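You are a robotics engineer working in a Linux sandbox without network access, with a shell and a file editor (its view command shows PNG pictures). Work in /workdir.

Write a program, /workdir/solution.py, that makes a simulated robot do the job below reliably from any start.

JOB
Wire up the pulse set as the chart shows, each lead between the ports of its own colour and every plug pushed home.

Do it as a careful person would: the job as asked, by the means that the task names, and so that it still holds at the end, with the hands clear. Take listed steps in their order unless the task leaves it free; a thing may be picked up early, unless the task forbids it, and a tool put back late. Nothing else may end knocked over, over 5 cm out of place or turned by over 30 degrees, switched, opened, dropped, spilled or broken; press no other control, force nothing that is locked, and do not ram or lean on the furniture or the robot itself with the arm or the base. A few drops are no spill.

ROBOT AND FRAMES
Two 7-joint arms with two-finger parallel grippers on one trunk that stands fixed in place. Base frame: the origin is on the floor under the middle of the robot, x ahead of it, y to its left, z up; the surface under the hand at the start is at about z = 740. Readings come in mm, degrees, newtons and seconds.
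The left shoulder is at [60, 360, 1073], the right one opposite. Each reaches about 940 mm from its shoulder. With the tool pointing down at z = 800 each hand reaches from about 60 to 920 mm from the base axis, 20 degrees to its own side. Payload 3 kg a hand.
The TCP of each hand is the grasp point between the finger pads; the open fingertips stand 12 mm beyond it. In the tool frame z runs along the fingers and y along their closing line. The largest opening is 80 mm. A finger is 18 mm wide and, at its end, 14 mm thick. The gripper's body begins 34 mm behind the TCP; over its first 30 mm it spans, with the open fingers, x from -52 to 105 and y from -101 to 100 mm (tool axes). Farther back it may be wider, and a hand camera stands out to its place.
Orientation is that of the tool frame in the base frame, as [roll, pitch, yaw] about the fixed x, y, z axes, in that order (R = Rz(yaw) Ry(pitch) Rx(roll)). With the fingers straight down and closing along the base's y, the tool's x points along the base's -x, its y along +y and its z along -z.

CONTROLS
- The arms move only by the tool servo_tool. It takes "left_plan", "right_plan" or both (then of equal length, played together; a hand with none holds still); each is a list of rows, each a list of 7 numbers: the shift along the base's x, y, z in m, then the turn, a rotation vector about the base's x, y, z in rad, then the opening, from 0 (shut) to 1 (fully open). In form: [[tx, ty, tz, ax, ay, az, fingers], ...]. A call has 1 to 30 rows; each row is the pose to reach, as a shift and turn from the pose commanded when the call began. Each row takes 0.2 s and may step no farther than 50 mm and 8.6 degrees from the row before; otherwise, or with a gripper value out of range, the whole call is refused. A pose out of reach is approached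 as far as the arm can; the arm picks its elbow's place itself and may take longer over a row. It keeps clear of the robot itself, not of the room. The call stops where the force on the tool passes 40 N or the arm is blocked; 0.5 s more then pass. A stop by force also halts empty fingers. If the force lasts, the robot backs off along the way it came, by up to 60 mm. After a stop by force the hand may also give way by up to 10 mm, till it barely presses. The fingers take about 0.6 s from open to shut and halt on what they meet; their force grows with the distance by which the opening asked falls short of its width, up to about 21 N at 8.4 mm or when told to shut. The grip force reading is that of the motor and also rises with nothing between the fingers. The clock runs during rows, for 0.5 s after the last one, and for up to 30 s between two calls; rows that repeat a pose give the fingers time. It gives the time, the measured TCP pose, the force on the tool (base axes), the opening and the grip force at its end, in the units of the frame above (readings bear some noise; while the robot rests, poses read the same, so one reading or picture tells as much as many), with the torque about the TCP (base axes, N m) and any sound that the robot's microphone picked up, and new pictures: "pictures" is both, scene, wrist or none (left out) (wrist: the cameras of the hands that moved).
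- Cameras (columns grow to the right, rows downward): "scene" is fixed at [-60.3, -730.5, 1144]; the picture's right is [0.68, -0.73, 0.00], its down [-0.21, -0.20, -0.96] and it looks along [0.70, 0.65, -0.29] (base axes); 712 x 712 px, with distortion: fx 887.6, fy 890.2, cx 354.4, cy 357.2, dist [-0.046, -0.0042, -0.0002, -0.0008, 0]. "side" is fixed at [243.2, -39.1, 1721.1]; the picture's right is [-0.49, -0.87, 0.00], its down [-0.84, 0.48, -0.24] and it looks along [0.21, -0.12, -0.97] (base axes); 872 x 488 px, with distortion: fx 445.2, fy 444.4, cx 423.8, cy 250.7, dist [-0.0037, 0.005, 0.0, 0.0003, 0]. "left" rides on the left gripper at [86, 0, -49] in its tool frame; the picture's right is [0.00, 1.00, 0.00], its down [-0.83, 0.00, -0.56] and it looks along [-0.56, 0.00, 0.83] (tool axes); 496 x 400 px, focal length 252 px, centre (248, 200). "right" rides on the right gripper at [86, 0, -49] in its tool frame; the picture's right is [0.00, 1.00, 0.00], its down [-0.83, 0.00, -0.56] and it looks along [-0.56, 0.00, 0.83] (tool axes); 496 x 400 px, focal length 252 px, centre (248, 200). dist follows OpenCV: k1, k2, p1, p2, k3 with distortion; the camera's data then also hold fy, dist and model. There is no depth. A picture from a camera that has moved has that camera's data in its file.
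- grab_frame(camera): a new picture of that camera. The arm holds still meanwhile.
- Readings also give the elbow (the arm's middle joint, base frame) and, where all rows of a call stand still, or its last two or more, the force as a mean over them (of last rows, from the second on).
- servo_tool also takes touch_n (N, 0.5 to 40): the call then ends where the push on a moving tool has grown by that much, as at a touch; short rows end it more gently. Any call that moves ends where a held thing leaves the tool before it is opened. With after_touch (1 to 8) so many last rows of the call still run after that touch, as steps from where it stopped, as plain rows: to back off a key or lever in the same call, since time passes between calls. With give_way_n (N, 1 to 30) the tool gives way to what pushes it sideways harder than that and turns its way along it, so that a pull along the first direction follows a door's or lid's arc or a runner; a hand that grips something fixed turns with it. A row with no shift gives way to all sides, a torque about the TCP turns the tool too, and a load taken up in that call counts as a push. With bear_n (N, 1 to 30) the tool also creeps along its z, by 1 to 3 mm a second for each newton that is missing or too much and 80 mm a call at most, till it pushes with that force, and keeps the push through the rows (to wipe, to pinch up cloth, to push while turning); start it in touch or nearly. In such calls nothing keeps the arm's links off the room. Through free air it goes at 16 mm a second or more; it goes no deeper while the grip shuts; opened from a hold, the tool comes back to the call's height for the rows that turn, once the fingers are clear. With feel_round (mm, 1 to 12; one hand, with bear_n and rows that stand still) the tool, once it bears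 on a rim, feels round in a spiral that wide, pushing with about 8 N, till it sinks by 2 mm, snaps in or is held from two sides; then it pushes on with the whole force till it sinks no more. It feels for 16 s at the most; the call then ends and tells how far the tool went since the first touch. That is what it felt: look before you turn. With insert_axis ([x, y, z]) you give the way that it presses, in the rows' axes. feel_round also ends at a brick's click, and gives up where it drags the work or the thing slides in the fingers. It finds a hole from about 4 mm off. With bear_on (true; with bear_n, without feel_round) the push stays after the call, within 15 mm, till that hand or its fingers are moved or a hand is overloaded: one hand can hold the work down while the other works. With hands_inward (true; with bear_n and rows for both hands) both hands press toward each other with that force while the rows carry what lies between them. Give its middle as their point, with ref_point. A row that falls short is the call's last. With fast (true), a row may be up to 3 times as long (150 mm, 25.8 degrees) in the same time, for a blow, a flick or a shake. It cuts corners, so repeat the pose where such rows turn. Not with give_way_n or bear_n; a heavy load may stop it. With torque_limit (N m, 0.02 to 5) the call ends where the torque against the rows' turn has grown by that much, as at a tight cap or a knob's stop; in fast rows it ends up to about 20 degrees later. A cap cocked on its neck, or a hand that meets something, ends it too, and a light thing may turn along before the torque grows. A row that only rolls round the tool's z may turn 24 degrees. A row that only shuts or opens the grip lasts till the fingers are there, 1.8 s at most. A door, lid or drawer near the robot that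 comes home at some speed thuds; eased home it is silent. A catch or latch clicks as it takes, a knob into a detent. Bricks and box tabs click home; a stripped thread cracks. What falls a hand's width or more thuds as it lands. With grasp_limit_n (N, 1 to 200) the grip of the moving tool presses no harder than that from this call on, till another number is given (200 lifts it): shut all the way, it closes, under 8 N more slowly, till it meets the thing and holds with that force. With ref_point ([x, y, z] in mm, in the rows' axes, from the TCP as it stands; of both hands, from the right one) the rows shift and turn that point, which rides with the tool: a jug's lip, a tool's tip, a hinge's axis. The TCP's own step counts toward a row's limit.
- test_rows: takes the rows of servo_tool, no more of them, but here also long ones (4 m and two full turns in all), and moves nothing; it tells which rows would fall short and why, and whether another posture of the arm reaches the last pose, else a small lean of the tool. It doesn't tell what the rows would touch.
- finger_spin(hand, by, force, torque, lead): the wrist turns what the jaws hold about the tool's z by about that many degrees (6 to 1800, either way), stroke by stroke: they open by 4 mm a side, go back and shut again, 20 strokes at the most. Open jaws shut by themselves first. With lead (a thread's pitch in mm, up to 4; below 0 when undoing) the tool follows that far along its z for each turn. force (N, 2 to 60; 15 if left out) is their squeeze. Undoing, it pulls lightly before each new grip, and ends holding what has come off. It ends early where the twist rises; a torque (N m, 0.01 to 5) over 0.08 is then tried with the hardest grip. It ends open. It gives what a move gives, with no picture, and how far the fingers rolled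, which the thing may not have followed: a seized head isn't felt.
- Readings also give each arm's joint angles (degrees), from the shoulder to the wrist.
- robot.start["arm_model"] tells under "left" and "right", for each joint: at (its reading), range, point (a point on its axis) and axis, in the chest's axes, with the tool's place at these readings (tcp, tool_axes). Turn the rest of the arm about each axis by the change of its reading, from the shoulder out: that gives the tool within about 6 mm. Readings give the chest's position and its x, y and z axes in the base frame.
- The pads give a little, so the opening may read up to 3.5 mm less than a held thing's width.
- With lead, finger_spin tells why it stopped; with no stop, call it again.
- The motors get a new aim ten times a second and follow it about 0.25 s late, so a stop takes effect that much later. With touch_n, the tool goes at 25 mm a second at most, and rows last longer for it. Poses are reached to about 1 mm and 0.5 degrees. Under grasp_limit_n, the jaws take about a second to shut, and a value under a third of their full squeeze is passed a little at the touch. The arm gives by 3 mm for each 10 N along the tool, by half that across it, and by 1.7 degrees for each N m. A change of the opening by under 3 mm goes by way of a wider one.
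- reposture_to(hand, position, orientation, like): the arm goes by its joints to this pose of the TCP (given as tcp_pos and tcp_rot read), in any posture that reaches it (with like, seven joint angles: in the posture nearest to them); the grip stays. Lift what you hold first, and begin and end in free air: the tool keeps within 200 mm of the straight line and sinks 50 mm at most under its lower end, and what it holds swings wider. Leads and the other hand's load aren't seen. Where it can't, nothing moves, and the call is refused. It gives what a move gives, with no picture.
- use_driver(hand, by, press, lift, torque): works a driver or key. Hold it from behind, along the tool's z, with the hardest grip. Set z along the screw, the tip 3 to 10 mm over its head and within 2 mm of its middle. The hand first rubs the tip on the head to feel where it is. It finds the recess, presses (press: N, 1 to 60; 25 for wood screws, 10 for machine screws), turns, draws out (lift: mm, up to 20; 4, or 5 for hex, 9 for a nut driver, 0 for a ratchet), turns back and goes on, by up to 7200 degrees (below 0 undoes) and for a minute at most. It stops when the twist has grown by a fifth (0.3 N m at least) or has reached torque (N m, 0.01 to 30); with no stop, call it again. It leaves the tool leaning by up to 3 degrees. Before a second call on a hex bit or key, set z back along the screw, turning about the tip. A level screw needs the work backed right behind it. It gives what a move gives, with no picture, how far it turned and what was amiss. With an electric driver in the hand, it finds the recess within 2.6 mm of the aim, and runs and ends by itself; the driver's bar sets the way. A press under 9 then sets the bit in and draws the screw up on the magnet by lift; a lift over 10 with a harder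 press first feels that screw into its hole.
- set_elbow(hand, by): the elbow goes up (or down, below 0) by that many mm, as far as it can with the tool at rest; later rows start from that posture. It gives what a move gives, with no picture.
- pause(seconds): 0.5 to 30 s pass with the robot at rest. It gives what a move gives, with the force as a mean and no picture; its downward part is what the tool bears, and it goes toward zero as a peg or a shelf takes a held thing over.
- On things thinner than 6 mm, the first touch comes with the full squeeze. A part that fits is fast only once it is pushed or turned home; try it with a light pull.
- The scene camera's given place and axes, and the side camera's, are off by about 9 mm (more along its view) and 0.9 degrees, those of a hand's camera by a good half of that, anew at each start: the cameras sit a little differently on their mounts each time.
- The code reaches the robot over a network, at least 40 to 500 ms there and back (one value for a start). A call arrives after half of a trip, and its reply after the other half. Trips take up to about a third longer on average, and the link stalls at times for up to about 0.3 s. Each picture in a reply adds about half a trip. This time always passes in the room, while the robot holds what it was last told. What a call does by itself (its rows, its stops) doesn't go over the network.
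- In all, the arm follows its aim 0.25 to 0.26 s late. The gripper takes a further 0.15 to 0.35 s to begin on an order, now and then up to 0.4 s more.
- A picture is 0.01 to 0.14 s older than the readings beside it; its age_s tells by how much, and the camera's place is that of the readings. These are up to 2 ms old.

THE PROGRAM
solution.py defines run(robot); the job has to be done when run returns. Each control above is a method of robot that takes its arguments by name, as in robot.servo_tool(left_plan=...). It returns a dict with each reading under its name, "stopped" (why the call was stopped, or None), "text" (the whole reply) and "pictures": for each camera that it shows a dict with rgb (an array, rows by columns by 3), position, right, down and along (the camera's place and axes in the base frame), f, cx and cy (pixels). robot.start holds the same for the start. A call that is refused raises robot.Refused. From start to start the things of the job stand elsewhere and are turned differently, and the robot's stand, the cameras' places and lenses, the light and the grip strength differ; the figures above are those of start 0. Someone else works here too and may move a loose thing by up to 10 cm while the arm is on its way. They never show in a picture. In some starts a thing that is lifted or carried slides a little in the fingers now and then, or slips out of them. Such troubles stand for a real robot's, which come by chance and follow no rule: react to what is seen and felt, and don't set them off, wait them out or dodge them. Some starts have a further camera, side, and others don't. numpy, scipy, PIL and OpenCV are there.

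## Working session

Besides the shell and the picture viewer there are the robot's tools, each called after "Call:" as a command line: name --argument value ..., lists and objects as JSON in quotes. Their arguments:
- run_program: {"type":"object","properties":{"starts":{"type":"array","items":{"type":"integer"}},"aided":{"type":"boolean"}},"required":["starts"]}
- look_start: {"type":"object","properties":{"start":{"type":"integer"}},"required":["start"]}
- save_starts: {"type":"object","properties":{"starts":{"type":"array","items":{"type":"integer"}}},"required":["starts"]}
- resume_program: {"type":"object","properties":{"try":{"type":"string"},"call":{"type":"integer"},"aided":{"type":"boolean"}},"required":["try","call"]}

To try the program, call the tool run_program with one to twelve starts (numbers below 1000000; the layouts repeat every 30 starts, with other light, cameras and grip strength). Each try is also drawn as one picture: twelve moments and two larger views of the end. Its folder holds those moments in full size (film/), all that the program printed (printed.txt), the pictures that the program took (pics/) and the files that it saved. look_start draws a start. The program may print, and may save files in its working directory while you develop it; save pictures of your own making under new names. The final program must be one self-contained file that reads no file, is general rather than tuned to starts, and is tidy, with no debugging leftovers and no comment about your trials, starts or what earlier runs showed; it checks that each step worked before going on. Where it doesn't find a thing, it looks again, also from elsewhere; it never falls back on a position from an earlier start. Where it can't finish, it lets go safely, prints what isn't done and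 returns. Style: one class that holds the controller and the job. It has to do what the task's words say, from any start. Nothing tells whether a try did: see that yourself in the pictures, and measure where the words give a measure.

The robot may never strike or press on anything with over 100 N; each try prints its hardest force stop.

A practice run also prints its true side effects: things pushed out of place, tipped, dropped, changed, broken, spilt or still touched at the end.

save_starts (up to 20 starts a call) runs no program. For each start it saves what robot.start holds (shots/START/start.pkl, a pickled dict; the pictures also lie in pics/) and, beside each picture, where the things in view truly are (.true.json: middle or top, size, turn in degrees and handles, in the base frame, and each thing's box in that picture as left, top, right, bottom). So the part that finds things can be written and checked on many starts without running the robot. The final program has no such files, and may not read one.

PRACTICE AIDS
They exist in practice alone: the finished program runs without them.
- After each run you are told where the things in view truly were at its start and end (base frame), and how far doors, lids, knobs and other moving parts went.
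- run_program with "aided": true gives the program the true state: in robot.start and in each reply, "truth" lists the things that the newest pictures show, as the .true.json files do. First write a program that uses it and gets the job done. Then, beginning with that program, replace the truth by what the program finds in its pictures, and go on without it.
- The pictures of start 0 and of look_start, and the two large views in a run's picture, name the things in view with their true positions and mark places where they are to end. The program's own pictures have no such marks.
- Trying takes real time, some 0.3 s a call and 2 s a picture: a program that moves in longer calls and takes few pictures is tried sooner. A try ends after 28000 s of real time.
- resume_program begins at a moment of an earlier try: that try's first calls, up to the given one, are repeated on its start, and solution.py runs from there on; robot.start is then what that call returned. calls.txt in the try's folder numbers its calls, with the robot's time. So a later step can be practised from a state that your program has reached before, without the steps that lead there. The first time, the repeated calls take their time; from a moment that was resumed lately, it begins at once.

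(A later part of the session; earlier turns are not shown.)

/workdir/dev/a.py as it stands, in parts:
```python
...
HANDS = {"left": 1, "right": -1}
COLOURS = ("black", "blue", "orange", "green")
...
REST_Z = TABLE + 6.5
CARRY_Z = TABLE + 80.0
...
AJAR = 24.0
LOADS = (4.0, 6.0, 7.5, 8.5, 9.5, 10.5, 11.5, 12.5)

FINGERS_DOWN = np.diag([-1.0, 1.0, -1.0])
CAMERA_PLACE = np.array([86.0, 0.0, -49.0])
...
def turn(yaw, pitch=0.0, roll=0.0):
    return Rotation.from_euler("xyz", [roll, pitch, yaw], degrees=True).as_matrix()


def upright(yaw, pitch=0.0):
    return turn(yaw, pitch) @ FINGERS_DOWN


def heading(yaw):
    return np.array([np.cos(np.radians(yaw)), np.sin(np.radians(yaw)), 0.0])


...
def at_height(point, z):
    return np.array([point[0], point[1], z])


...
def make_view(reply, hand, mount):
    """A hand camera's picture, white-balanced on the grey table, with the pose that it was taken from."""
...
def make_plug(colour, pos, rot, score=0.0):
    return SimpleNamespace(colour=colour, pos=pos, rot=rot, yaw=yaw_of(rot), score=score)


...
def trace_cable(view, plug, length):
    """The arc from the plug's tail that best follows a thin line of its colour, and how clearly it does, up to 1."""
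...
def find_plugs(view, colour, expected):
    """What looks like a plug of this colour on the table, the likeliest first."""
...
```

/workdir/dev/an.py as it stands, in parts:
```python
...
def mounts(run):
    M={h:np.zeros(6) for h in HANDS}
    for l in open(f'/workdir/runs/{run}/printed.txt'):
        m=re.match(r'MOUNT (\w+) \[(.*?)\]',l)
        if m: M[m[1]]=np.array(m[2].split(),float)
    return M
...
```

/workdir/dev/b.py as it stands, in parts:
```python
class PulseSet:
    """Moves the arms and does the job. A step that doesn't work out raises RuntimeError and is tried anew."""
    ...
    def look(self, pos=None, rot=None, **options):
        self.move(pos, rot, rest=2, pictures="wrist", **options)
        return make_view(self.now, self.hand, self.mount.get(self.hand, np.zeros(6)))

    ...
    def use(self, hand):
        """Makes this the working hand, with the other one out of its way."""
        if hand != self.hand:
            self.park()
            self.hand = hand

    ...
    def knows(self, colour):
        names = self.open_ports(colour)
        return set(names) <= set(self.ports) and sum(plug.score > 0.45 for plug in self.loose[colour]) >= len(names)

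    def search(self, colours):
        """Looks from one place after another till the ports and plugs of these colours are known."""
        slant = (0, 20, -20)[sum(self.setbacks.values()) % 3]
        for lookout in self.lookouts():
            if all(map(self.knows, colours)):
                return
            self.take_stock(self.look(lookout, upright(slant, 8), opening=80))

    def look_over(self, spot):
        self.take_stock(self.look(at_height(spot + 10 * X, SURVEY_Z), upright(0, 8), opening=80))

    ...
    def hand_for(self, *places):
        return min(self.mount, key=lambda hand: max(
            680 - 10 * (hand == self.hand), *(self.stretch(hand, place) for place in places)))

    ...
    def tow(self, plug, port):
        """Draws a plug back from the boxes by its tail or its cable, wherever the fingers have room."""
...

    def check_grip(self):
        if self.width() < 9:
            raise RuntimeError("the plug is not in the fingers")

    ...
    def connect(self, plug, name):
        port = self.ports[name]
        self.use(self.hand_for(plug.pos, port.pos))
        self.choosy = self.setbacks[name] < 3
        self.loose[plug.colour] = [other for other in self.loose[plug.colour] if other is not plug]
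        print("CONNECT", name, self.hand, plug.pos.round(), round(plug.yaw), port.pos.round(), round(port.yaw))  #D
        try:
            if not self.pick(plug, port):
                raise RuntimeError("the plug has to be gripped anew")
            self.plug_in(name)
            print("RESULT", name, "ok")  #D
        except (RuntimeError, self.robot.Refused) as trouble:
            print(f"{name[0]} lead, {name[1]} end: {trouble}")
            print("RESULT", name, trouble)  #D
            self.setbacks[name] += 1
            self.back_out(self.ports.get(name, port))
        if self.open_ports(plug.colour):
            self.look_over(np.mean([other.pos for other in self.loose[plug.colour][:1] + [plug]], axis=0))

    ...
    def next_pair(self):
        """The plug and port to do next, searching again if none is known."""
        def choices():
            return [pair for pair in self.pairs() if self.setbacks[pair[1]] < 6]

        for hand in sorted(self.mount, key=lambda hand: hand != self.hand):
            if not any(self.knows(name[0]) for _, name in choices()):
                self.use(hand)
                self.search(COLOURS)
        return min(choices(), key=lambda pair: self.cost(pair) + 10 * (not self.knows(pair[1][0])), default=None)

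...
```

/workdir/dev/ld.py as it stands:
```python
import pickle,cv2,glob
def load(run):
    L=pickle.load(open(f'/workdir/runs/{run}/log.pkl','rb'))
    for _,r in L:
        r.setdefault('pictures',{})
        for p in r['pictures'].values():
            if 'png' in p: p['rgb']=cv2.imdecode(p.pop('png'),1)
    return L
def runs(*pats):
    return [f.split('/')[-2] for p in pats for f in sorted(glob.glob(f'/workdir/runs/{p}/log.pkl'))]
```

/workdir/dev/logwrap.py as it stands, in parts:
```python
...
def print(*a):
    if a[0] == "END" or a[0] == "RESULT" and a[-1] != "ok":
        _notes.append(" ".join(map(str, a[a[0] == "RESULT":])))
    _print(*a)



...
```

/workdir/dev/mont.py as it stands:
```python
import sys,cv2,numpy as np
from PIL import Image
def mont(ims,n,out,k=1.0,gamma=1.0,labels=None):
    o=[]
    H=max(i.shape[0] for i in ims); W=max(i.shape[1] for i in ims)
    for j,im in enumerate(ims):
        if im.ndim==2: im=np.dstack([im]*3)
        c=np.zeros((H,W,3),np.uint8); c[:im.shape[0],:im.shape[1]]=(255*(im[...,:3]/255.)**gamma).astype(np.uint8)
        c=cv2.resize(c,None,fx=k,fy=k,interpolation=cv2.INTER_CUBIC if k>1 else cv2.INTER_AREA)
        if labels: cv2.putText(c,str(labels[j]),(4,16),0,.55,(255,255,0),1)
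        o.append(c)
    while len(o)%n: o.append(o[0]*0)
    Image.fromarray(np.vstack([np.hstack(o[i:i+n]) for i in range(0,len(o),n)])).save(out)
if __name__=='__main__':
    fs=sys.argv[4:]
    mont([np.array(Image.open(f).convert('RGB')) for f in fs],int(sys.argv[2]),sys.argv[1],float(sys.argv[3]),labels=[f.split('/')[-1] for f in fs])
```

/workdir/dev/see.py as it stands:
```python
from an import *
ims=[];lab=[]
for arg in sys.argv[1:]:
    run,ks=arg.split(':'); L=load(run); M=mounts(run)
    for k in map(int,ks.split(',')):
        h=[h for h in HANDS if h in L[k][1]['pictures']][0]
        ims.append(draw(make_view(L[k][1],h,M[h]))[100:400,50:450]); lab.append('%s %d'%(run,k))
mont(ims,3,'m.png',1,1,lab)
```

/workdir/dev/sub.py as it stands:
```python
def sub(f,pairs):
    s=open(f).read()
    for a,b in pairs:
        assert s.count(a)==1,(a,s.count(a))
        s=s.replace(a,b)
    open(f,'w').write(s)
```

```bash
cd /workdir/dev; awk '/INJECT drop_port/{p=1} p' ../runs/039_start4024/printed.txt | grep "CONNECT\|RESULT\|sight_plug\|pick>look\|STOCK\|PLUG\|pictures" | cut -c1-150 | head -70
```

```text
RESULT INJECT drop_port
CONNECT ('blue', 'controller') left [478.  57. 746.] 33 [552.  50. 766.] -3
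   #298 look>move>move 788.5 l [448.6, 92.7, 819.2] [179.8, -0.2, -147.2] F [-0.28, -0.46, 0.3] o 23.8 {'pictures': 'wrist'}
   #300 look>move>move 792.9 l [480.0, 57.5, 789.9] [-179.8, 6.0, -145.2] F [-0.13, 0.0, -0.17] o 23.8 {'pictures': 'wrist', 'touch_n': 4}
PLUG [477.4  56.4 746.5] 33.9 0.62 0.63 0.65 dz 0.9 pitch -1.6
   #304 look>move>move 800.8 l [480.4, 57.7, 756.5] [-179.9, 5.7, -146.0] F [0.31, -0.11, 0.25] o 12.0 {'pictures': 'wrist'}
   #306 look>move>move 805.2 l [519.3, 90.7, 819.8] [179.7, 0.1, 176.4] F [-0.28, 0.15, -0.09] o 12.0 {'pictures': 'wrist'}
   #310 look>move>move 814.1 l [493.6, 52.9, 777.2] [179.8, 5.8, 176.6] F [-0.09, -0.1, -0.2] o 0.0 {'pictures': 'wrist', 'touch_n': 4}
RESULT ('blue', 'controller') the plug is not in the fingers
   #314 look>move>move 821.4 l [565.0, 159.6, 891.4] [179.9, -8.0, -179.9] F [-0.07, 0.31, 0.33] o 80.2 {'pictures': 'wrist'}
STOCK {'blu': [(631, 263, 171, 0.36), (603, 372, -166, 0.32), (630, 346, -169, 0.32)], 'gre': [(473, -108, -4, 0.66)]} 8
CONNECT ('green', 'box') right [ 473. -108.  746.] -4 [ 584. -134.  766.] -3
   #316 look>move>move 831.8 r [472.2, -60.4, 820.5] [179.9, 0.0, 176.0] F [0.21, 0.16, -0.39] o 24.2 {'pictures': 'wrist'}
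   #318 look>move>move 836.2 r [474.6, -108.2, 788.4] [-179.7, 6.0, 176.8] F [0.04, -0.15, -0.1] o 24.2 {'pictures': 'wrist', 'touch_n': 4}
PLUG [ 472.6 -107.4  746.5] -3.6 0.74 0.74 0.77 dz -0.4 pitch -0.3
   #322 look>move>move 844.1 r [475.7, -107.0, 757.5] [-179.9, 5.7, 176.4] F [-0.25, -0.28, 0.15] o 11.9 {'pictures': 'wrist'}
   #324 look>move>move 848.1 r [551.5, -91.3, 820.1] [179.6, 0.1, 176.6] F [0.28, 0.41, 0.08] o 11.8 {'pictures': 'wrist'}
   #326 look>move>move 854.1 r [526.4, -131.2, 778.4] [-179.9, 6.2, 177.0] F [0.02, -0.12, -0.33] o 11.8 {'pictures': 'wrist', 'touch_n': 4}
RESULT ('green', 'box') ok
   #344 look>move>move 894.2 r [516.2, -97.8, 890.5] [179.8, -7.9, 160.0] F [-0.11, -0.18, 0.16] o 79.9 {'pictures': 'wrist'}
STOCK {'blu': [(631, 263, 171, 0.36), (603, 372, -166, 0.32), (630, 346, -169, 0.32)]} 8
   #345 look>move>move 898.7 r [515.8, -290.4, 888.8] [-180.0, -8.0, 160.2] F [0.19, -0.34, 0.07] o 79.9 {'pictures': 'wrist'}
STOCK {'blu': [(631, 263, 171, 0.36), (603, 372, -166, 0.32), (630, 346, -169, 0.32)]} 8
   #346 look>move>move 903.0 r [419.2, -101.1, 891.4] [-180.0, -8.0, 160.2] F [-0.5, 0.56, 0.15] o 79.9 {'pictures': 'wrist'}
STOCK {'blu': [(631, 263, 171, 0.36), (603, 372, -166, 0.32), (630, 346, -169, 0.32)]} 8
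   #347 look>move>move 907.0 r [420.3, -290.6, 889.2] [-179.8, -8.3, 159.7] F [0.44, -0.33, 0.03] o 79.9 {'pictures': 'wrist'}
STOCK {'blu': [(631, 263, 171, 0.36), (603, 372, -166, 0.32), (630, 346, -169, 0.32)]} 8
   #348 look>move>move 911.2 r [569.1, -100.2, 891.4] [179.7, -8.0, 160.2] F [0.31, 0.4, 0.41] o 79.9 {'pictures': 'wrist'}
STOCK {'blu': [(631, 263, 171, 0.36), (603, 372, -166, 0.32), (630, 346, -169, 0.32)]} 8
   #349 look>move>move 915.7 r [570.4, -288.2, 888.3] [-179.8, -7.7, 159.7] F [0.21, -0.66, 0.08] o 79.9 {'pictures': 'wrist'}
STOCK {'blu': [(631, 263, 171, 0.36), (603, 372, -166, 0.32), (630, 346, -169, 0.32)]} 8
   #350 look>move>move 920.6 r [524.8, 19.9, 841.6] [-179.8, -8.1, 160.1] F [-0.14, 0.29, -0.02] o 79.9 {'pictures': 'wrist'}
STOCK {'blu': [(631, 263, 171, 0.36), (603, 372, -166, 0.32), (630, 346, -169, 0.32)]} 8
   #351 look>move>move 924.1 r [526.1, -111.9, 839.8] [180.0, -8.0, 160.2] F [-0.17, -0.27, 0.17] o 79.9 {'pictures': 'wrist'}
STOCK {'blu': [(631, 263, 171, 0.36), (603, 372, -166, 0.32), (630, 346, -169, 0.32)]} 8
   #352 look>move>move 927.2 r [524.6, -238.8, 840.0] [179.8, -7.9, 159.7] F [-0.07, -0.57, -0.28] o 79.9 {'pictures': 'wrist'}
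STOCK {'blu': [(631, 263, 171, 0.36), (603, 372, -166, 0.32), (630, 346, -169, 0.32)]} 8
   #353 look>move>move 930.6 r [524.8, -369.9, 839.8] [-180.0, -8.2, 159.9] F [0.16, -0.52, -0.05] o 79.9 {'pictures': 'wrist'}
STOCK {'blu': [(631, 263, 171, 0.36), (603, 372, -166, 0.32), (630, 346, -169, 0.32)]} 8
   #354 look>move>move 935.8 r [470.1, 18.5, 840.2] [179.8, -7.9, 160.2] F [0.04, 0.35, 0.01] o 79.9 {'pictures': 'wrist'}
STOCK {'blu': [(631, 263, 171, 0.36), (603, 372, -166, 0.32), (630, 346, -169, 0.32)]} 8
   #355 look>move>move 939.2 r [470.8, -110.1, 838.1] [-180.0, -8.1, 160.2] F [-0.28, -0.31, 0.28] o 79.9 {'pictures': 'wrist'}
STOCK {'blu': [(631, 263, 171, 0.36), (603, 372, -166, 0.32), (630, 346, -169, 0.32)]} 8
   #356 look>move>move 942.4 r [470.4, -238.6, 840.6] [-179.9, -7.7, 159.9] F [-0.1, -0.31, 0.0] o 79.9 {'pictures': 'wrist'}
STOCK {'blu': [(631, 263, 171, 0.36), (603, 372, -166, 0.32), (630, 346, -169, 0.32)]} 8
   #357 look>move>move 945.6 r [471.2, -370.6, 838.8] [-179.9, -8.4, 159.9] F [-0.23, -0.53, -0.19] o 79.9 {'pictures': 'wrist'}
STOCK {'blu': [(631, 263, 171, 0.36), (603, 372, -166, 0.32), (630, 346, -169, 0.32)]} 8
   #358 look>move>move 950.8 r [479.7, 20.9, 891.6] [179.9, -8.1, 159.8] F [0.13, 0.38, -0.1] o 79.9 {'pictures': 'wrist'}
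STOCK {'blu': [(631, 263, 171, 0.36), (603, 372, -166, 0.32), (630, 346, -169, 0.32)]} 8
   #359 look>move>move 955.2 r [479.1, -196.3, 888.4] [-180.0, -7.6, 159.9] F [0.16, -0.14, 0.01] o 79.9 {'pictures': 'wrist'}
STOCK {'blu': [(631, 263, 171, 0.36), (603, 372, -166, 0.32), (630, 346, -169, 0.32)]} 8
   #360 look>move>move 959.0 r [480.4, -399.3, 892.2] [-179.8, -8.2, 160.3] F [-0.09, -0.81, 0.23] o 79.9 {'pictures': 'wrist'}
STOCK {'blu': [(631, 263, 171, 0.36), (603, 372, -166, 0.32), (630, 346, -169, 0.32)]} 8
   #361 look>move>move 964.4 r [550.4, 19.4, 888.1] [-180.0, -8.0, 160.2] F [0.44, 0.54, 0.01] o 79.9 {'pictures': 'wrist'}
STOCK {'blu': [(631, 263, 171, 0.36), (603, 372, -166, 0.32), (630, 346, -169, 0.32)]} 8
   #362 look>move>move 968.8 r [549.3, -194.6, 890.6] [179.8, -7.9, 159.8] F [-0.13, -0.19, 0.14] o 79.9 {'pictures': 'wrist'}
STOCK {'blu': [(631, 263, 171, 0.36), (603, 372, -166, 0.32), (630, 346, -169, 0.32)]} 8
   #363 look>move>move 972.7 r [549.8, -400.3, 890.4] [-179.9, -8.1, 159.9] F [0.08, -0.5, 0.12] o 79.9 {'pictures': 'wrist'}
STOCK {'blu': [(631, 263, 171, 0.36), (603, 372, -166, 0.32), (630, 346, -169, 0.32)]} 8
   #364 look>move>move 978.4 r [353.0, 19.8, 888.1] [179.9, -7.8, 160.2] F [-0.11, 0.76, -0.1] o 79.9 {'pictures': 'wrist'}
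STOCK {'blu': [(631, 263, 171, 0.36), (603, 372, -166, 0.32), (630, 346, -169, 0.32)]} 8
   #365 look>move>move 982.5 r [349.3, -195.3, 890.9] [180.0, -8.1, 159.8] F [0.07, -0.5, 0.32] o 79.9 {'pictures': 'wrist'}
STOCK {'blu': [(631, 263, 171, 0.36), (603, 372, -166, 0.32), (630, 346, -169, 0.32)]} 8
   #366 look>move>move 986.4 r [349.3, -397.9, 891.2] [-180.0, -8.1, 160.2] F [-0.3, -0.36, 0.07] o 79.9 {'pictures': 'wrist'}
STOCK {'blu': [(631, 263, 171, 0.36), (603, 372, -166, 0.32), (630, 346, -169, 0.32)]} 8
   #368 look>move>move 993.4 l [514.4, 99.5, 890.7] [179.8, -8.1, 160.2] F [0.36, -0.41, -0.14] o 80.2 {'pictures': 'wrist'}
STOCK {'blu': [(631, 263, 171, 0.36), (603, 372, -166, 0.32), (630, 346, -169, 0.32)]} 8
   #369 look>move>move 998.5 l [514.3, 290.6, 888.2] [180.0, -7.9, 160.0] F [-0.1, 0.31, 0.07] o 80.2 {'pictures': 'wrist'}
STOCK {'blu': [(629, 257, 172, 0.34), (603, 372, -166, 0.32), (631, 342, -174, 0.32)]} 8
   #370 look>move>move 1003.4 l [420.4, 98.7, 891.5] [180.0, -7.9, 160.0] F [-0.03, -0.2, -0.23] o 80.2 {'pictures': 'wrist'}
```

```bash
cd /workdir/dev; export OMP_NUM_THREADS=1; cat > an17.py <<'E'
from an import *
run='039_start4024';L=load(run);M=mounts(run)
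for k in (310,314,350,354,358,368,370,372,374,375,379):
    h=[h for h in HANDS if h in L[k][1]['pictures']][0]
    v=make_view(L[k][1],h,M[h])
    print(k,v.pos.round(),[(p.pos[:2].round(),round(p.yaw),round(p.score,2)) for p in find_plugs(v,'blue',[])])
E
python3 an17.py; python3 see.py 039_start4024:310,354,368
```

```text
310 [494.  53. 777.] []
314 [565. 160. 891.] [(array([543., 317.]), -1, 0.5), (array([527.,  86.]), 33, 0.4)]
350 [525.  20. 842.] []
354 [470.  18. 840.] []
358 [480.  21. 892.] [(array([540., 103.]), 31, 0.36)]
368 [514. 100. 891.] []
370 [420.  99. 892.] []
372 [570. 102. 890.] [(array([524.,  89.]), 30, 0.37)]
374 [525. -19. 839.] []
375 [524. 109. 842.] []
379 [469. 110. 841.] []
```

View /workdir/dev/m.png

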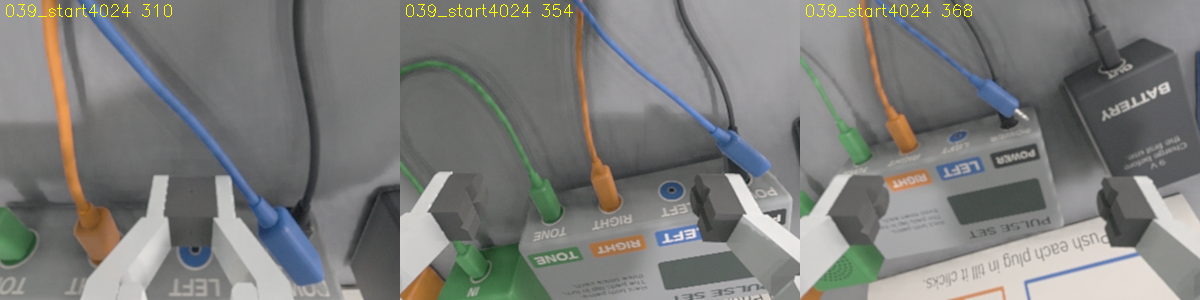

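```bash
cd /workdir/dev; python3 - <<'E'
from sub import sub
sub('b.py',[('''    def check_grip(self):
''','''    def fish(self, name):
        """Draws back the lead that runs toward a port, in case its plug has fallen onto a box or another plug."""
        port = self.ports[name]
        spot = at_height(port.pos - 70 * heading(port.yaw), REST_Z)
        self.use(self.hand_for(spot))
        view = self.look(at_height(spot - 50 * heading(port.yaw), CARRY_Z + 20), upright(port.yaw), opening=80)
        guesses = [make_plug(name[0], spot + aside * heading(port.yaw + 90), turn(port.yaw + swing))
                   for aside, swing in product(range(-60, 61, 2), (-40, 0, 40))]
        best = max(guesses, key=lambda guess: trace_cable(view, guess, 45).score)
        print("RESULT", "FISH", str(best.pos.round()), round(best.yaw), round(trace_cable(view, best, 45).score, 2))  #D
        if trace_cable(view, best, 45).score > 0.5:
            self.tow(best, port)
            self.look_over(spot)

    def check_grip(self):
'''),
('''        for hand in sorted(self.mount, key=lambda hand: hand != self.hand):
            if not any(self.knows(name[0]) for _, name in choices()):
                self.use(hand)
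                self.search(COLOURS)
''','''        def at_a_loss():
            return not any(self.knows(colour) for _, (colour, _) in choices())

        for hand in sorted(self.mount, key=lambda hand: hand != self.hand):
            if at_a_loss():
                self.use(hand)
                self.search(COLOURS)
        for name in 2 * sorted(set(self.ports) - self.seated):
            if at_a_loss() and 0 < self.setbacks[name] < PATIENCE:
                self.fish(name)
'''),
('if self.setbacks[pair[1]] < 6]','if self.setbacks[pair[1]] < PATIENCE]'),
('self.setbacks[name] < 3\n','self.setbacks[name] < PATIENCE / 2\n')])
sub('a.py',[('10.5, 11.5, 12.5)\n','10.5, 11.5, 12.5)\nPATIENCE = 8\n')])
E
cat > mkprobe.py <<'E'
import sys,re
from an import *
run,call=sys.argv[1],int(sys.argv[2])
ports={};seated=set();sb={};k=0
for l in open(f'/workdir/runs/{run}/printed.txt'):
    m=re.match(r'\s+#(\d+)',l)
    if m: k=int(m[1])
    m=re.match(r"CONNECT \('(\w+)', '(\w+)'\) \w+ \[.*?\] \S+ \[(.*?)\] (\S+)",l)
    if m and (k<=call or (m[1],m[2]) not in ports): ports[m[1],m[2]]=(list(map(float,m[3].split())),float(m[4]))
    m=re.match(r"RESULT \('(\w+)', '(\w+)'\) (.*)",l)
    if m and k<=call:
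        if m[3]=='ok': seated.add((m[1],m[2]))
        else: sb[m[1],m[2]]=sb.get((m[1],m[2]),0)+1
M={h:m.tolist() for h,m in mounts(run).items()}
open('/workdir/dev/e3.py','w').write(f'''

def run(robot):
    job = PulseSet(robot)
    job.hand = min(HANDS, key=lambda h: robot.start[h + "_tcp_pos"][2])
    job.mount = {{h: np.array(m) for h, m in {M}.items()}}
    job.ports = {{n: SimpleNamespace(pos=np.array(p), yaw=y) for n, (p, y) in {ports}.items()}}
    job.seated = {seated}
    job.setbacks.update({sb})
    job.calibrate = lambda: None
    plain = job.lookouts
    job.lookouts = lambda: list(plain())[:2]
    job.run()
''')
E
python3 mkprobe.py 039_start4024 343; cd ..; cat dev/a.py dev/b.py dev/e3.py dev/logwrap.py > solution.py; python3 -m py_compile solution.py
```

```text
(no output)
```

Call:
resume_program --try "039_start4024" --call 343

```text
start 4024: the program ran to its end; ended at 1203 s after 114 calls; force stops 0; side effects: none; picture: runs/040_start4024/film.png
truly, at the start (base frame, mm): black lead middle [363.0, 151.0, 743.0]; black plug middle [453.0, 101.0, 746.0], turned -92.0 degrees; black plug middle [457.0, 194.0, 746.0], turned -92.0 degrees; blue lead middle [317.0, 129.0, 743.0]; blue plug middle [495.0, 57.0, 746.0], turned -79.0 degrees; blue plug middle [421.0, 292.0, 746.0], turned -72.0 degrees; orange lead middle [313.0, -101.0, 743.0]; orange plug middle [473.0, 4.0, 746.0], turned -94.0 degrees; orange plug middle [446.0, -242.0, 746.0], turned -97.0 degrees; green lead middle [299.0, 23.0, 745.0]; green plug middle [391.0, 71.0, 746.0], turned -92.0 degrees; green plug middle [396.0, -23.0, 746.0], turned -90.0 degrees; blue palm pad middle [615.0, 302.0, 770.0], turned -90.0 degrees; battery pack middle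 [589.0, 196.0, 763.0], turned -80.0 degrees; bear body middle [508.0, 504.0, 754.0], turned -82.0 degrees; orange palm pad middle [654.0, -255.0, 770.0], turned -96.0 degrees
truly, at the end (base frame, mm): black lead middle [437.0, 132.0, 752.0]; black plug middle [538.0, 100.0, 765.0], turned -96.0 degrees; black plug middle [517.0, 183.0, 766.0], turned -80.0 degrees; blue lead middle [396.0, 152.0, 749.0]; blue plug middle [515.0, 102.0, 776.0], turned -52.0 degrees; blue plug middle [539.0, 302.0, 766.0], turned -90.0 degrees; orange lead middle [412.0, -101.0, 748.0]; orange plug middle [529.0, 9.0, 766.0], turned -97.0 degrees; orange plug middle [579.0, -248.0, 766.0], turned -96.0 degrees; green lead middle [462.0, -94.0, 753.0]; green plug middle [525.0, -37.0, 766.0], turned -96.0 degrees; green plug middle [580.0, -133.0, 766.0], turned -93.0 degrees; bear arm middle [393.0, 500.0, 748.0], turned -86.0 degrees; white peg middle [320.0, 477.0, 761.0], turned 90.0 degrees; red peg middle [320.0, 513.0, 761.0], turned 90.0 degrees; yellow peg middle [320.0, 441.0, 761.0], turned 90.0 degrees
                                                                                                                                                                                                                                                                                                                                                                                                                                                                                                                                                                                                                                                                                                                                                                                                                                                                                                                                                                                                                                                                                                                                                                                                                                                                                                                             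                                                                                                                                                                                                                                                                                                                                                                                                                                                                                                                                                                                                                                                                                                                                                                                                                                                                                                                                        
FISH [484.  64. 746.] 35 0.97; FISH [482.  61. 746.] 35 0.97; ('blue', 'controller') no loose plug lies where one was seen; FISH [481.  59. 746.] 34 0.96; FISH [480.  57. 746.] 34 0.97; ('blue', 'controller') no loose plug lies where one was seen; FISH [480.  58. 746.] 35 0.97; FISH [479.  58. 746.] 34 0.97; END 7 7
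```

```bash
cd /workdir/dev; awk '/FISH/{p=1} p' ../runs/040_start4024/printed.txt | cut -c1-140 | grep -v "^ *!" | head -32; grep MOUNT ../runs/039_start4024/printed.txt >> ../runs/040_start4024/printed.txt; grep "fish>look\|tow>look" ../runs/040_start4024/printed.txt | cut -c1-40 | tr '\n' ' '
```

```text
RESULT FISH [484.  64. 746.] 35 0.97
   #12 tow>look>move 936.4 r [460.1, 47.3, 838.7] [179.9, 6.1, -144.2] F [-0.13, -0.09, -0.01] o 80.2 {'pictures': 'wrist'}
   #13 fish>tow>move 938.6 r [404.5, 33.5, 820.3] [-179.9, 6.0, -164.8] F [-1.3, -1.4, 0.1] o 19.5 
   #14 tow>pinch>move 943.8 r [404.0, 32.2, 759.1] [-179.9, 6.0, -164.3] F [-0.2, 0.4, 0.2] o 19.5 {'touch_n': 4}
   #15 tow>pinch>move 945.5 r [403.1, 33.4, 754.0] [-179.9, 6.0, -164.8] F [-0.3, 0.5, 0.1] o 19.5 {'touch_n': 4}
   #16 tow>pinch>move 947.0 r [403.3, 33.3, 754.2] [180.0, 6.0, -164.8] F [0.3, -0.21, 0.11] o 2.7 
   #17 fish>tow>move 948.6 r [403.3, 33.3, 754.2] [180.0, 6.0, -164.8] F [0.63, -0.41, 0.0] o 2.7 
TOW [404.  33. 746.] 15 12.4 True 2.7
   #18 fish>tow>move 949.9 r [403.5, 33.2, 757.7] [180.0, 6.0, -164.8] F [-0.5, 0.7, -0.7] o 2.7 
   #19 tow>ease>move 951.1 r [401.3, 33.1, 758.6] [-179.9, 6.0, -164.8] F [0.9, 0.1, -0.2] o 2.7 {'touch_n': 2}
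   #20 tow>let_go>move 952.7 r [401.3, 33.1, 758.5] [-179.9, 6.0, -164.8] F [0.04, 0.0, 0.1] o 23.7 
   #21 let_go>rise>move 954.6 r [401.4, 32.4, 819.2] [180.0, 6.0, -164.8] F [-0.1, -0.2, -0.8] o 23.7 
   #22 let_go>ease>move 955.8 r [403.8, 32.8, 820.3] [-179.9, 6.0, -164.8] F [0.3, -0.6, -0.9] o 79.9 {'touch_n': 2}
   #23 look_over>look>move 957.7 r [493.1, 57.4, 889.7] [-180.0, -8.0, -179.8] F [0.43, 0.21, 0.26] o 79.9 {'pictures': 'wrist'}
STOCK {'blu': [(635, 342, -173, 0.33), (626, 257, 173, 0.3)]} 8
   #24 fish>look>move 961.0 r [431.7, 61.3, 841.5] [179.8, 0.2, 174.9] F [-0.17, 0.06, -0.25] o 79.9 {'pictures': 'wrist'}
RESULT FISH [482.  61. 746.] 35 0.97
   #25 tow>look>move 963.6 r [457.6, 42.9, 839.3] [-180.0, 6.0, -144.5] F [-0.21, 0.47, 0.3] o 79.9 {'pictures': 'wrist'}
   #26 fish>tow>move 965.3 r [413.7, 32.5, 818.8] [-179.8, 6.2, -164.9] F [0.4, 0.8, 0.1] o 19.7 
   #27 tow>pinch>move 970.2 r [414.1, 32.1, 761.4] [179.8, 6.0, -164.9] F [0.4, -0.8, 0.4] o 19.7 {'touch_n': 4}
   #28 tow>pinch>move 972.2 r [413.6, 32.4, 753.8] [179.8, 6.0, -164.9] F [-0.5, -0.6, -0.1] o 19.7 {'touch_n': 4}
   #29 tow>pinch>move 973.9 r [413.8, 32.4, 753.9] [-180.0, 5.5, -164.9] F [0.42, -0.14, 0.08] o 2.7 
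   #30 fish>tow>move 975.5 r [413.8, 32.4, 753.9] [-180.0, 5.5, -164.9] F [0.64, -0.43, 0.27] o 2.7 
TOW [414.  32. 746.] 15 5.6 True 2.7
   #31 fish>tow>move 976.8 r [413.1, 32.5, 758.1] [-180.0, 5.5, -164.9] F [1.0, -0.6, 0.6] o 2.7 
   #32 tow>ease>move 978.0 r [411.2, 33.0, 758.3] [179.9, 5.5, -164.9] F [0.1, 0.4, -0.2] o 2.7 {'touch_n': 2}
   #33 tow>let_go>move 979.8 r [411.2, 32.9, 758.1] [-180.0, 5.5, -164.9] F [0.07, -0.18, -0.05] o 23.5 
   #34 let_go>rise>move 981.7 r [410.8, 31.9, 819.5] [-180.0, 5.5, -164.9] F [0.2, 0.2, 0.5] o 23.5 
   #35 let_go>ease>move 983.3 r [413.7, 33.0, 819.7] [179.9, 5.6, -164.9] F [-0.8, 0.0, -0.2] o 79.6 {'touch_n': 2}
   #36 look_over>look>move 985.2 r [491.0, 56.3, 890.5] [-179.7, -7.9, -179.7] F [-0.31, -0.02, 0.35] o 79.6 {'pictures': 'wrist'}
STOCK {'blu': [(635, 342, -173, 0.33), (626, 257, 173, 0.3)]} 8
   #37 use>park>move 991.8 r [422.9, -480.2, 958.9] [179.9, 0.1, -179.9] F [-0.7, 0.4, 0.9] o 79.6 
   #11 fish>look>move 933.8 r [433.2, 59    #12 tow>look>move 936.4 r [460.1, 47.    #24 fish>look>move 961.0 r [431.7, 61    #25 tow>look>move 963.6 r [457.6, 42.    #50 fish>look>move 1041.5 r [429.6, 6    #51 tow>look>move 1044.2 r [455.4, 42    #63 fish>look>move 1069.8 r [432.3, 6    #64 tow>look>move 1072.4 r [453.9, 41    #88 fish>look>move 1144.3 r [430.3, 6    #89 tow>look>move 1147.0 r [456.0, 40    #101 fish>look>move 1172.2 r [428.8,     #102 tow>look>move 1174.8 r [455.1, 4 
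```

```bash
cd /workdir/dev; grep -A1 "INJECT ('port'" ../runs/039_start4024/printed.txt | head -2 | cut -c1-120; python3 - <<'E'
from sub import sub
sub('mkprobe.py',[("    m=re.match(r\"RESULT","    if m and \"INJECT ('port'\" in last: ports[m[1],m[2]][0][0]+=60; ports[m[1],m[2]][0][1]-=80\n    last=l\n    m=re.match(r\"RESULT")])
E
python3 mkprobe.py 039_start4024 343; cd ..; cat dev/a.py dev/b.py dev/e3.py dev/logwrap.py > solution.py; python3 -m py_compile solution.py; grep job.ports dev/e3.py
```

```text
RESULT INJECT ('port', -60, 80)
CONNECT ('green', 'controller') right [413.  60. 746.] 57 [484.  37. 766.] -3
    job.ports = {n: SimpleNamespace(pos=np.array(p), yaw=y) for n, (p, y) in {('black', 'box'): ([530.0, 185.0, 766.0], 10.0), ('blue', 'box'): ([550.0, 302.0, 766.0], 0.0), ('green', 'box'): ([584.0, -134.0, 766.0], -3.0), ('orange', 'box'): ([589.0, -249.0, 766.0], -6.0), ('green', 'controller'): ([544.0, -43.0, 766.0], -3.0), ('orange', 'controller'): ([547.0, 2.0, 766.0], -3.0), ('blue', 'controller'): ([552.0, 50.0, 766.0], -3.0), ('black', 'controller'): ([550.0, 94.0, 766.0], -3.0)}.items()}
```

Call:
resume_program --try "039_start4024" --call 343

```text
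start 4024: the program ran to its end; ended at 1111 s after 78 calls; force stops 0; side effects: none; picture: runs/041_start4024/film.png
truly, at the start (base frame, mm): black lead middle [363.0, 151.0, 743.0]; black plug middle [453.0, 101.0, 746.0], turned -92.0 degrees; black plug middle [457.0, 194.0, 746.0], turned -92.0 degrees; blue lead middle [317.0, 129.0, 743.0]; blue plug middle [495.0, 57.0, 746.0], turned -79.0 degrees; blue plug middle [421.0, 292.0, 746.0], turned -72.0 degrees; orange lead middle [313.0, -101.0, 743.0]; orange plug middle [473.0, 4.0, 746.0], turned -94.0 degrees; orange plug middle [446.0, -242.0, 746.0], turned -97.0 degrees; green lead middle [299.0, 23.0, 745.0]; green plug middle [391.0, 71.0, 746.0], turned -92.0 degrees; green plug middle [396.0, -23.0, 746.0], turned -90.0 degrees; blue palm pad middle [615.0, 302.0, 770.0], turned -90.0 degrees; battery pack middle [589.0, 196.0, 763.0], turned -80.0 degrees; bear body middle [508.0, 504.0, 754.0], turned -82.0 degrees; orange palm pad middle [654.0, -255.0, 770.0], turned -96.0 degrees
truly, at the end (base frame, mm): black lead middle [443.0, 127.0, 753.0]; black plug middle [549.0, 96.0, 765.0], turned -94.0 degrees; black plug middle [517.0, 183.0, 766.0], turned -80.0 degrees; blue lead middle [399.0, 157.0, 749.0]; blue plug middle [548.0, 50.0, 766.0], turned -94.0 degrees; blue plug middle [539.0, 302.0, 766.0], turned -90.0 degrees; orange lead middle [419.0, -101.0, 749.0]; orange plug middle [544.0, 4.0, 766.0], turned -95.0 degrees; orange plug middle [579.0, -248.0, 766.0], turned -96.0 degrees; green lead middle [468.0, -94.0, 753.0]; green plug middle [541.0, -42.0, 766.0], turned -94.0 degrees; green plug middle [580.0, -133.0, 766.0], turned -93.0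 degrees; bear arm middle [393.0, 500.0, 748.0], turned -86.0 degrees; white peg middle [320.0, 477.0, 761.0], turned 90.0 degrees; red peg middle [320.0, 513.0, 761.0], turned 90.0 degrees; yellow peg middle [320.0, 441.0, 761.0], turned 90.0 degrees
                                                                                                                                                                                                                                                                                                                                                                                                                                                                                                                                                                                                                                                                                                                                                                                                                                                                                                                                                                                                                                                                                                                                                                                                                                                                                                                                                                                                                                                                                                                                                                                                                                                                                                                                                                                                                                                                                                                                                                                                                                                                                                                                                                                                                                    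                                                                                                                                                                                                                                                                         
FISH [484.  65. 746.] 36 0.96; ('blue', 'controller') the plug was hemmed in; END 8 6
```

```bash
cd /workdir; cat > dev/final.sh <<'E'
cd /workdir; cat dev/a.py dev/b.py | grep -v '#D$' > solution.py; python3 -m py_compile solution.py; python3 dev/lint.py solution.py; wc solution.py
E
sh dev/final.sh; cp dev/a.py dev/a_042.py; cp dev/b.py dev/b_042.py; cat dev/lint.py; grep -n "print\|open(\|truth\|#" solution.py
```

```text
  910  5155 43266 solution.py
import sys,dis,builtins,types,re
src=open(sys.argv[1]).read(); code=compile(src,'s','exec'); G={}; exec(code,G)
def walk(c):
    for i in dis.get_instructions(c):
        if i.opname=='LOAD_GLOBAL' and i.argval not in G and not hasattr(builtins,i.argval): print('UNDEFINED',i.argval,c.co_name)
    for k in c.co_consts:
        if isinstance(k,types.CodeType): walk(k)
walk(code)
known=set(re.findall(r'self\.(\w+) =',src))|set(re.findall(r'def (\w+)\(self',src))|{'log','start','Refused','_r'}
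for n in set(re.findall(r'self\.(\w+)',src))-known: print('NO ATTR',n)
for n in set(re.findall(r'^\s*def (\w+)',src,re.M))|set(re.findall(r'^([A-Z_]+) =',src,re.M)):
    if len(re.findall(r'\b'+n+r'\b',src))<2 and not n.startswith('__'): print('UNUSED',n)
for k,l in enumerate(src.split('\n')):
    if len(l)>120 and not l.endswith('#D') and 'print(' not in l and 'extra' not in l: print('LONG',k+1,len(l))
47:# Geometry
82:# Pictures
152:# Ports: a coloured disc in a white ring, on an upright face
272:# Plugs: a rounded block with a tapered tail and a cable; its x runs toward the pin
435:    # Moving
493:    # Finding things
577:    # Choosing the next plug
607:    # Picking up and putting down
757:    # Plugging in
841:            print(f"{name[0]} lead, {name[1]} end: {trouble}")
903:            print(f"Giving up: {trouble}")
906:            print(f"Not done: the {colour} lead is not plugged in at its {end} end")
```

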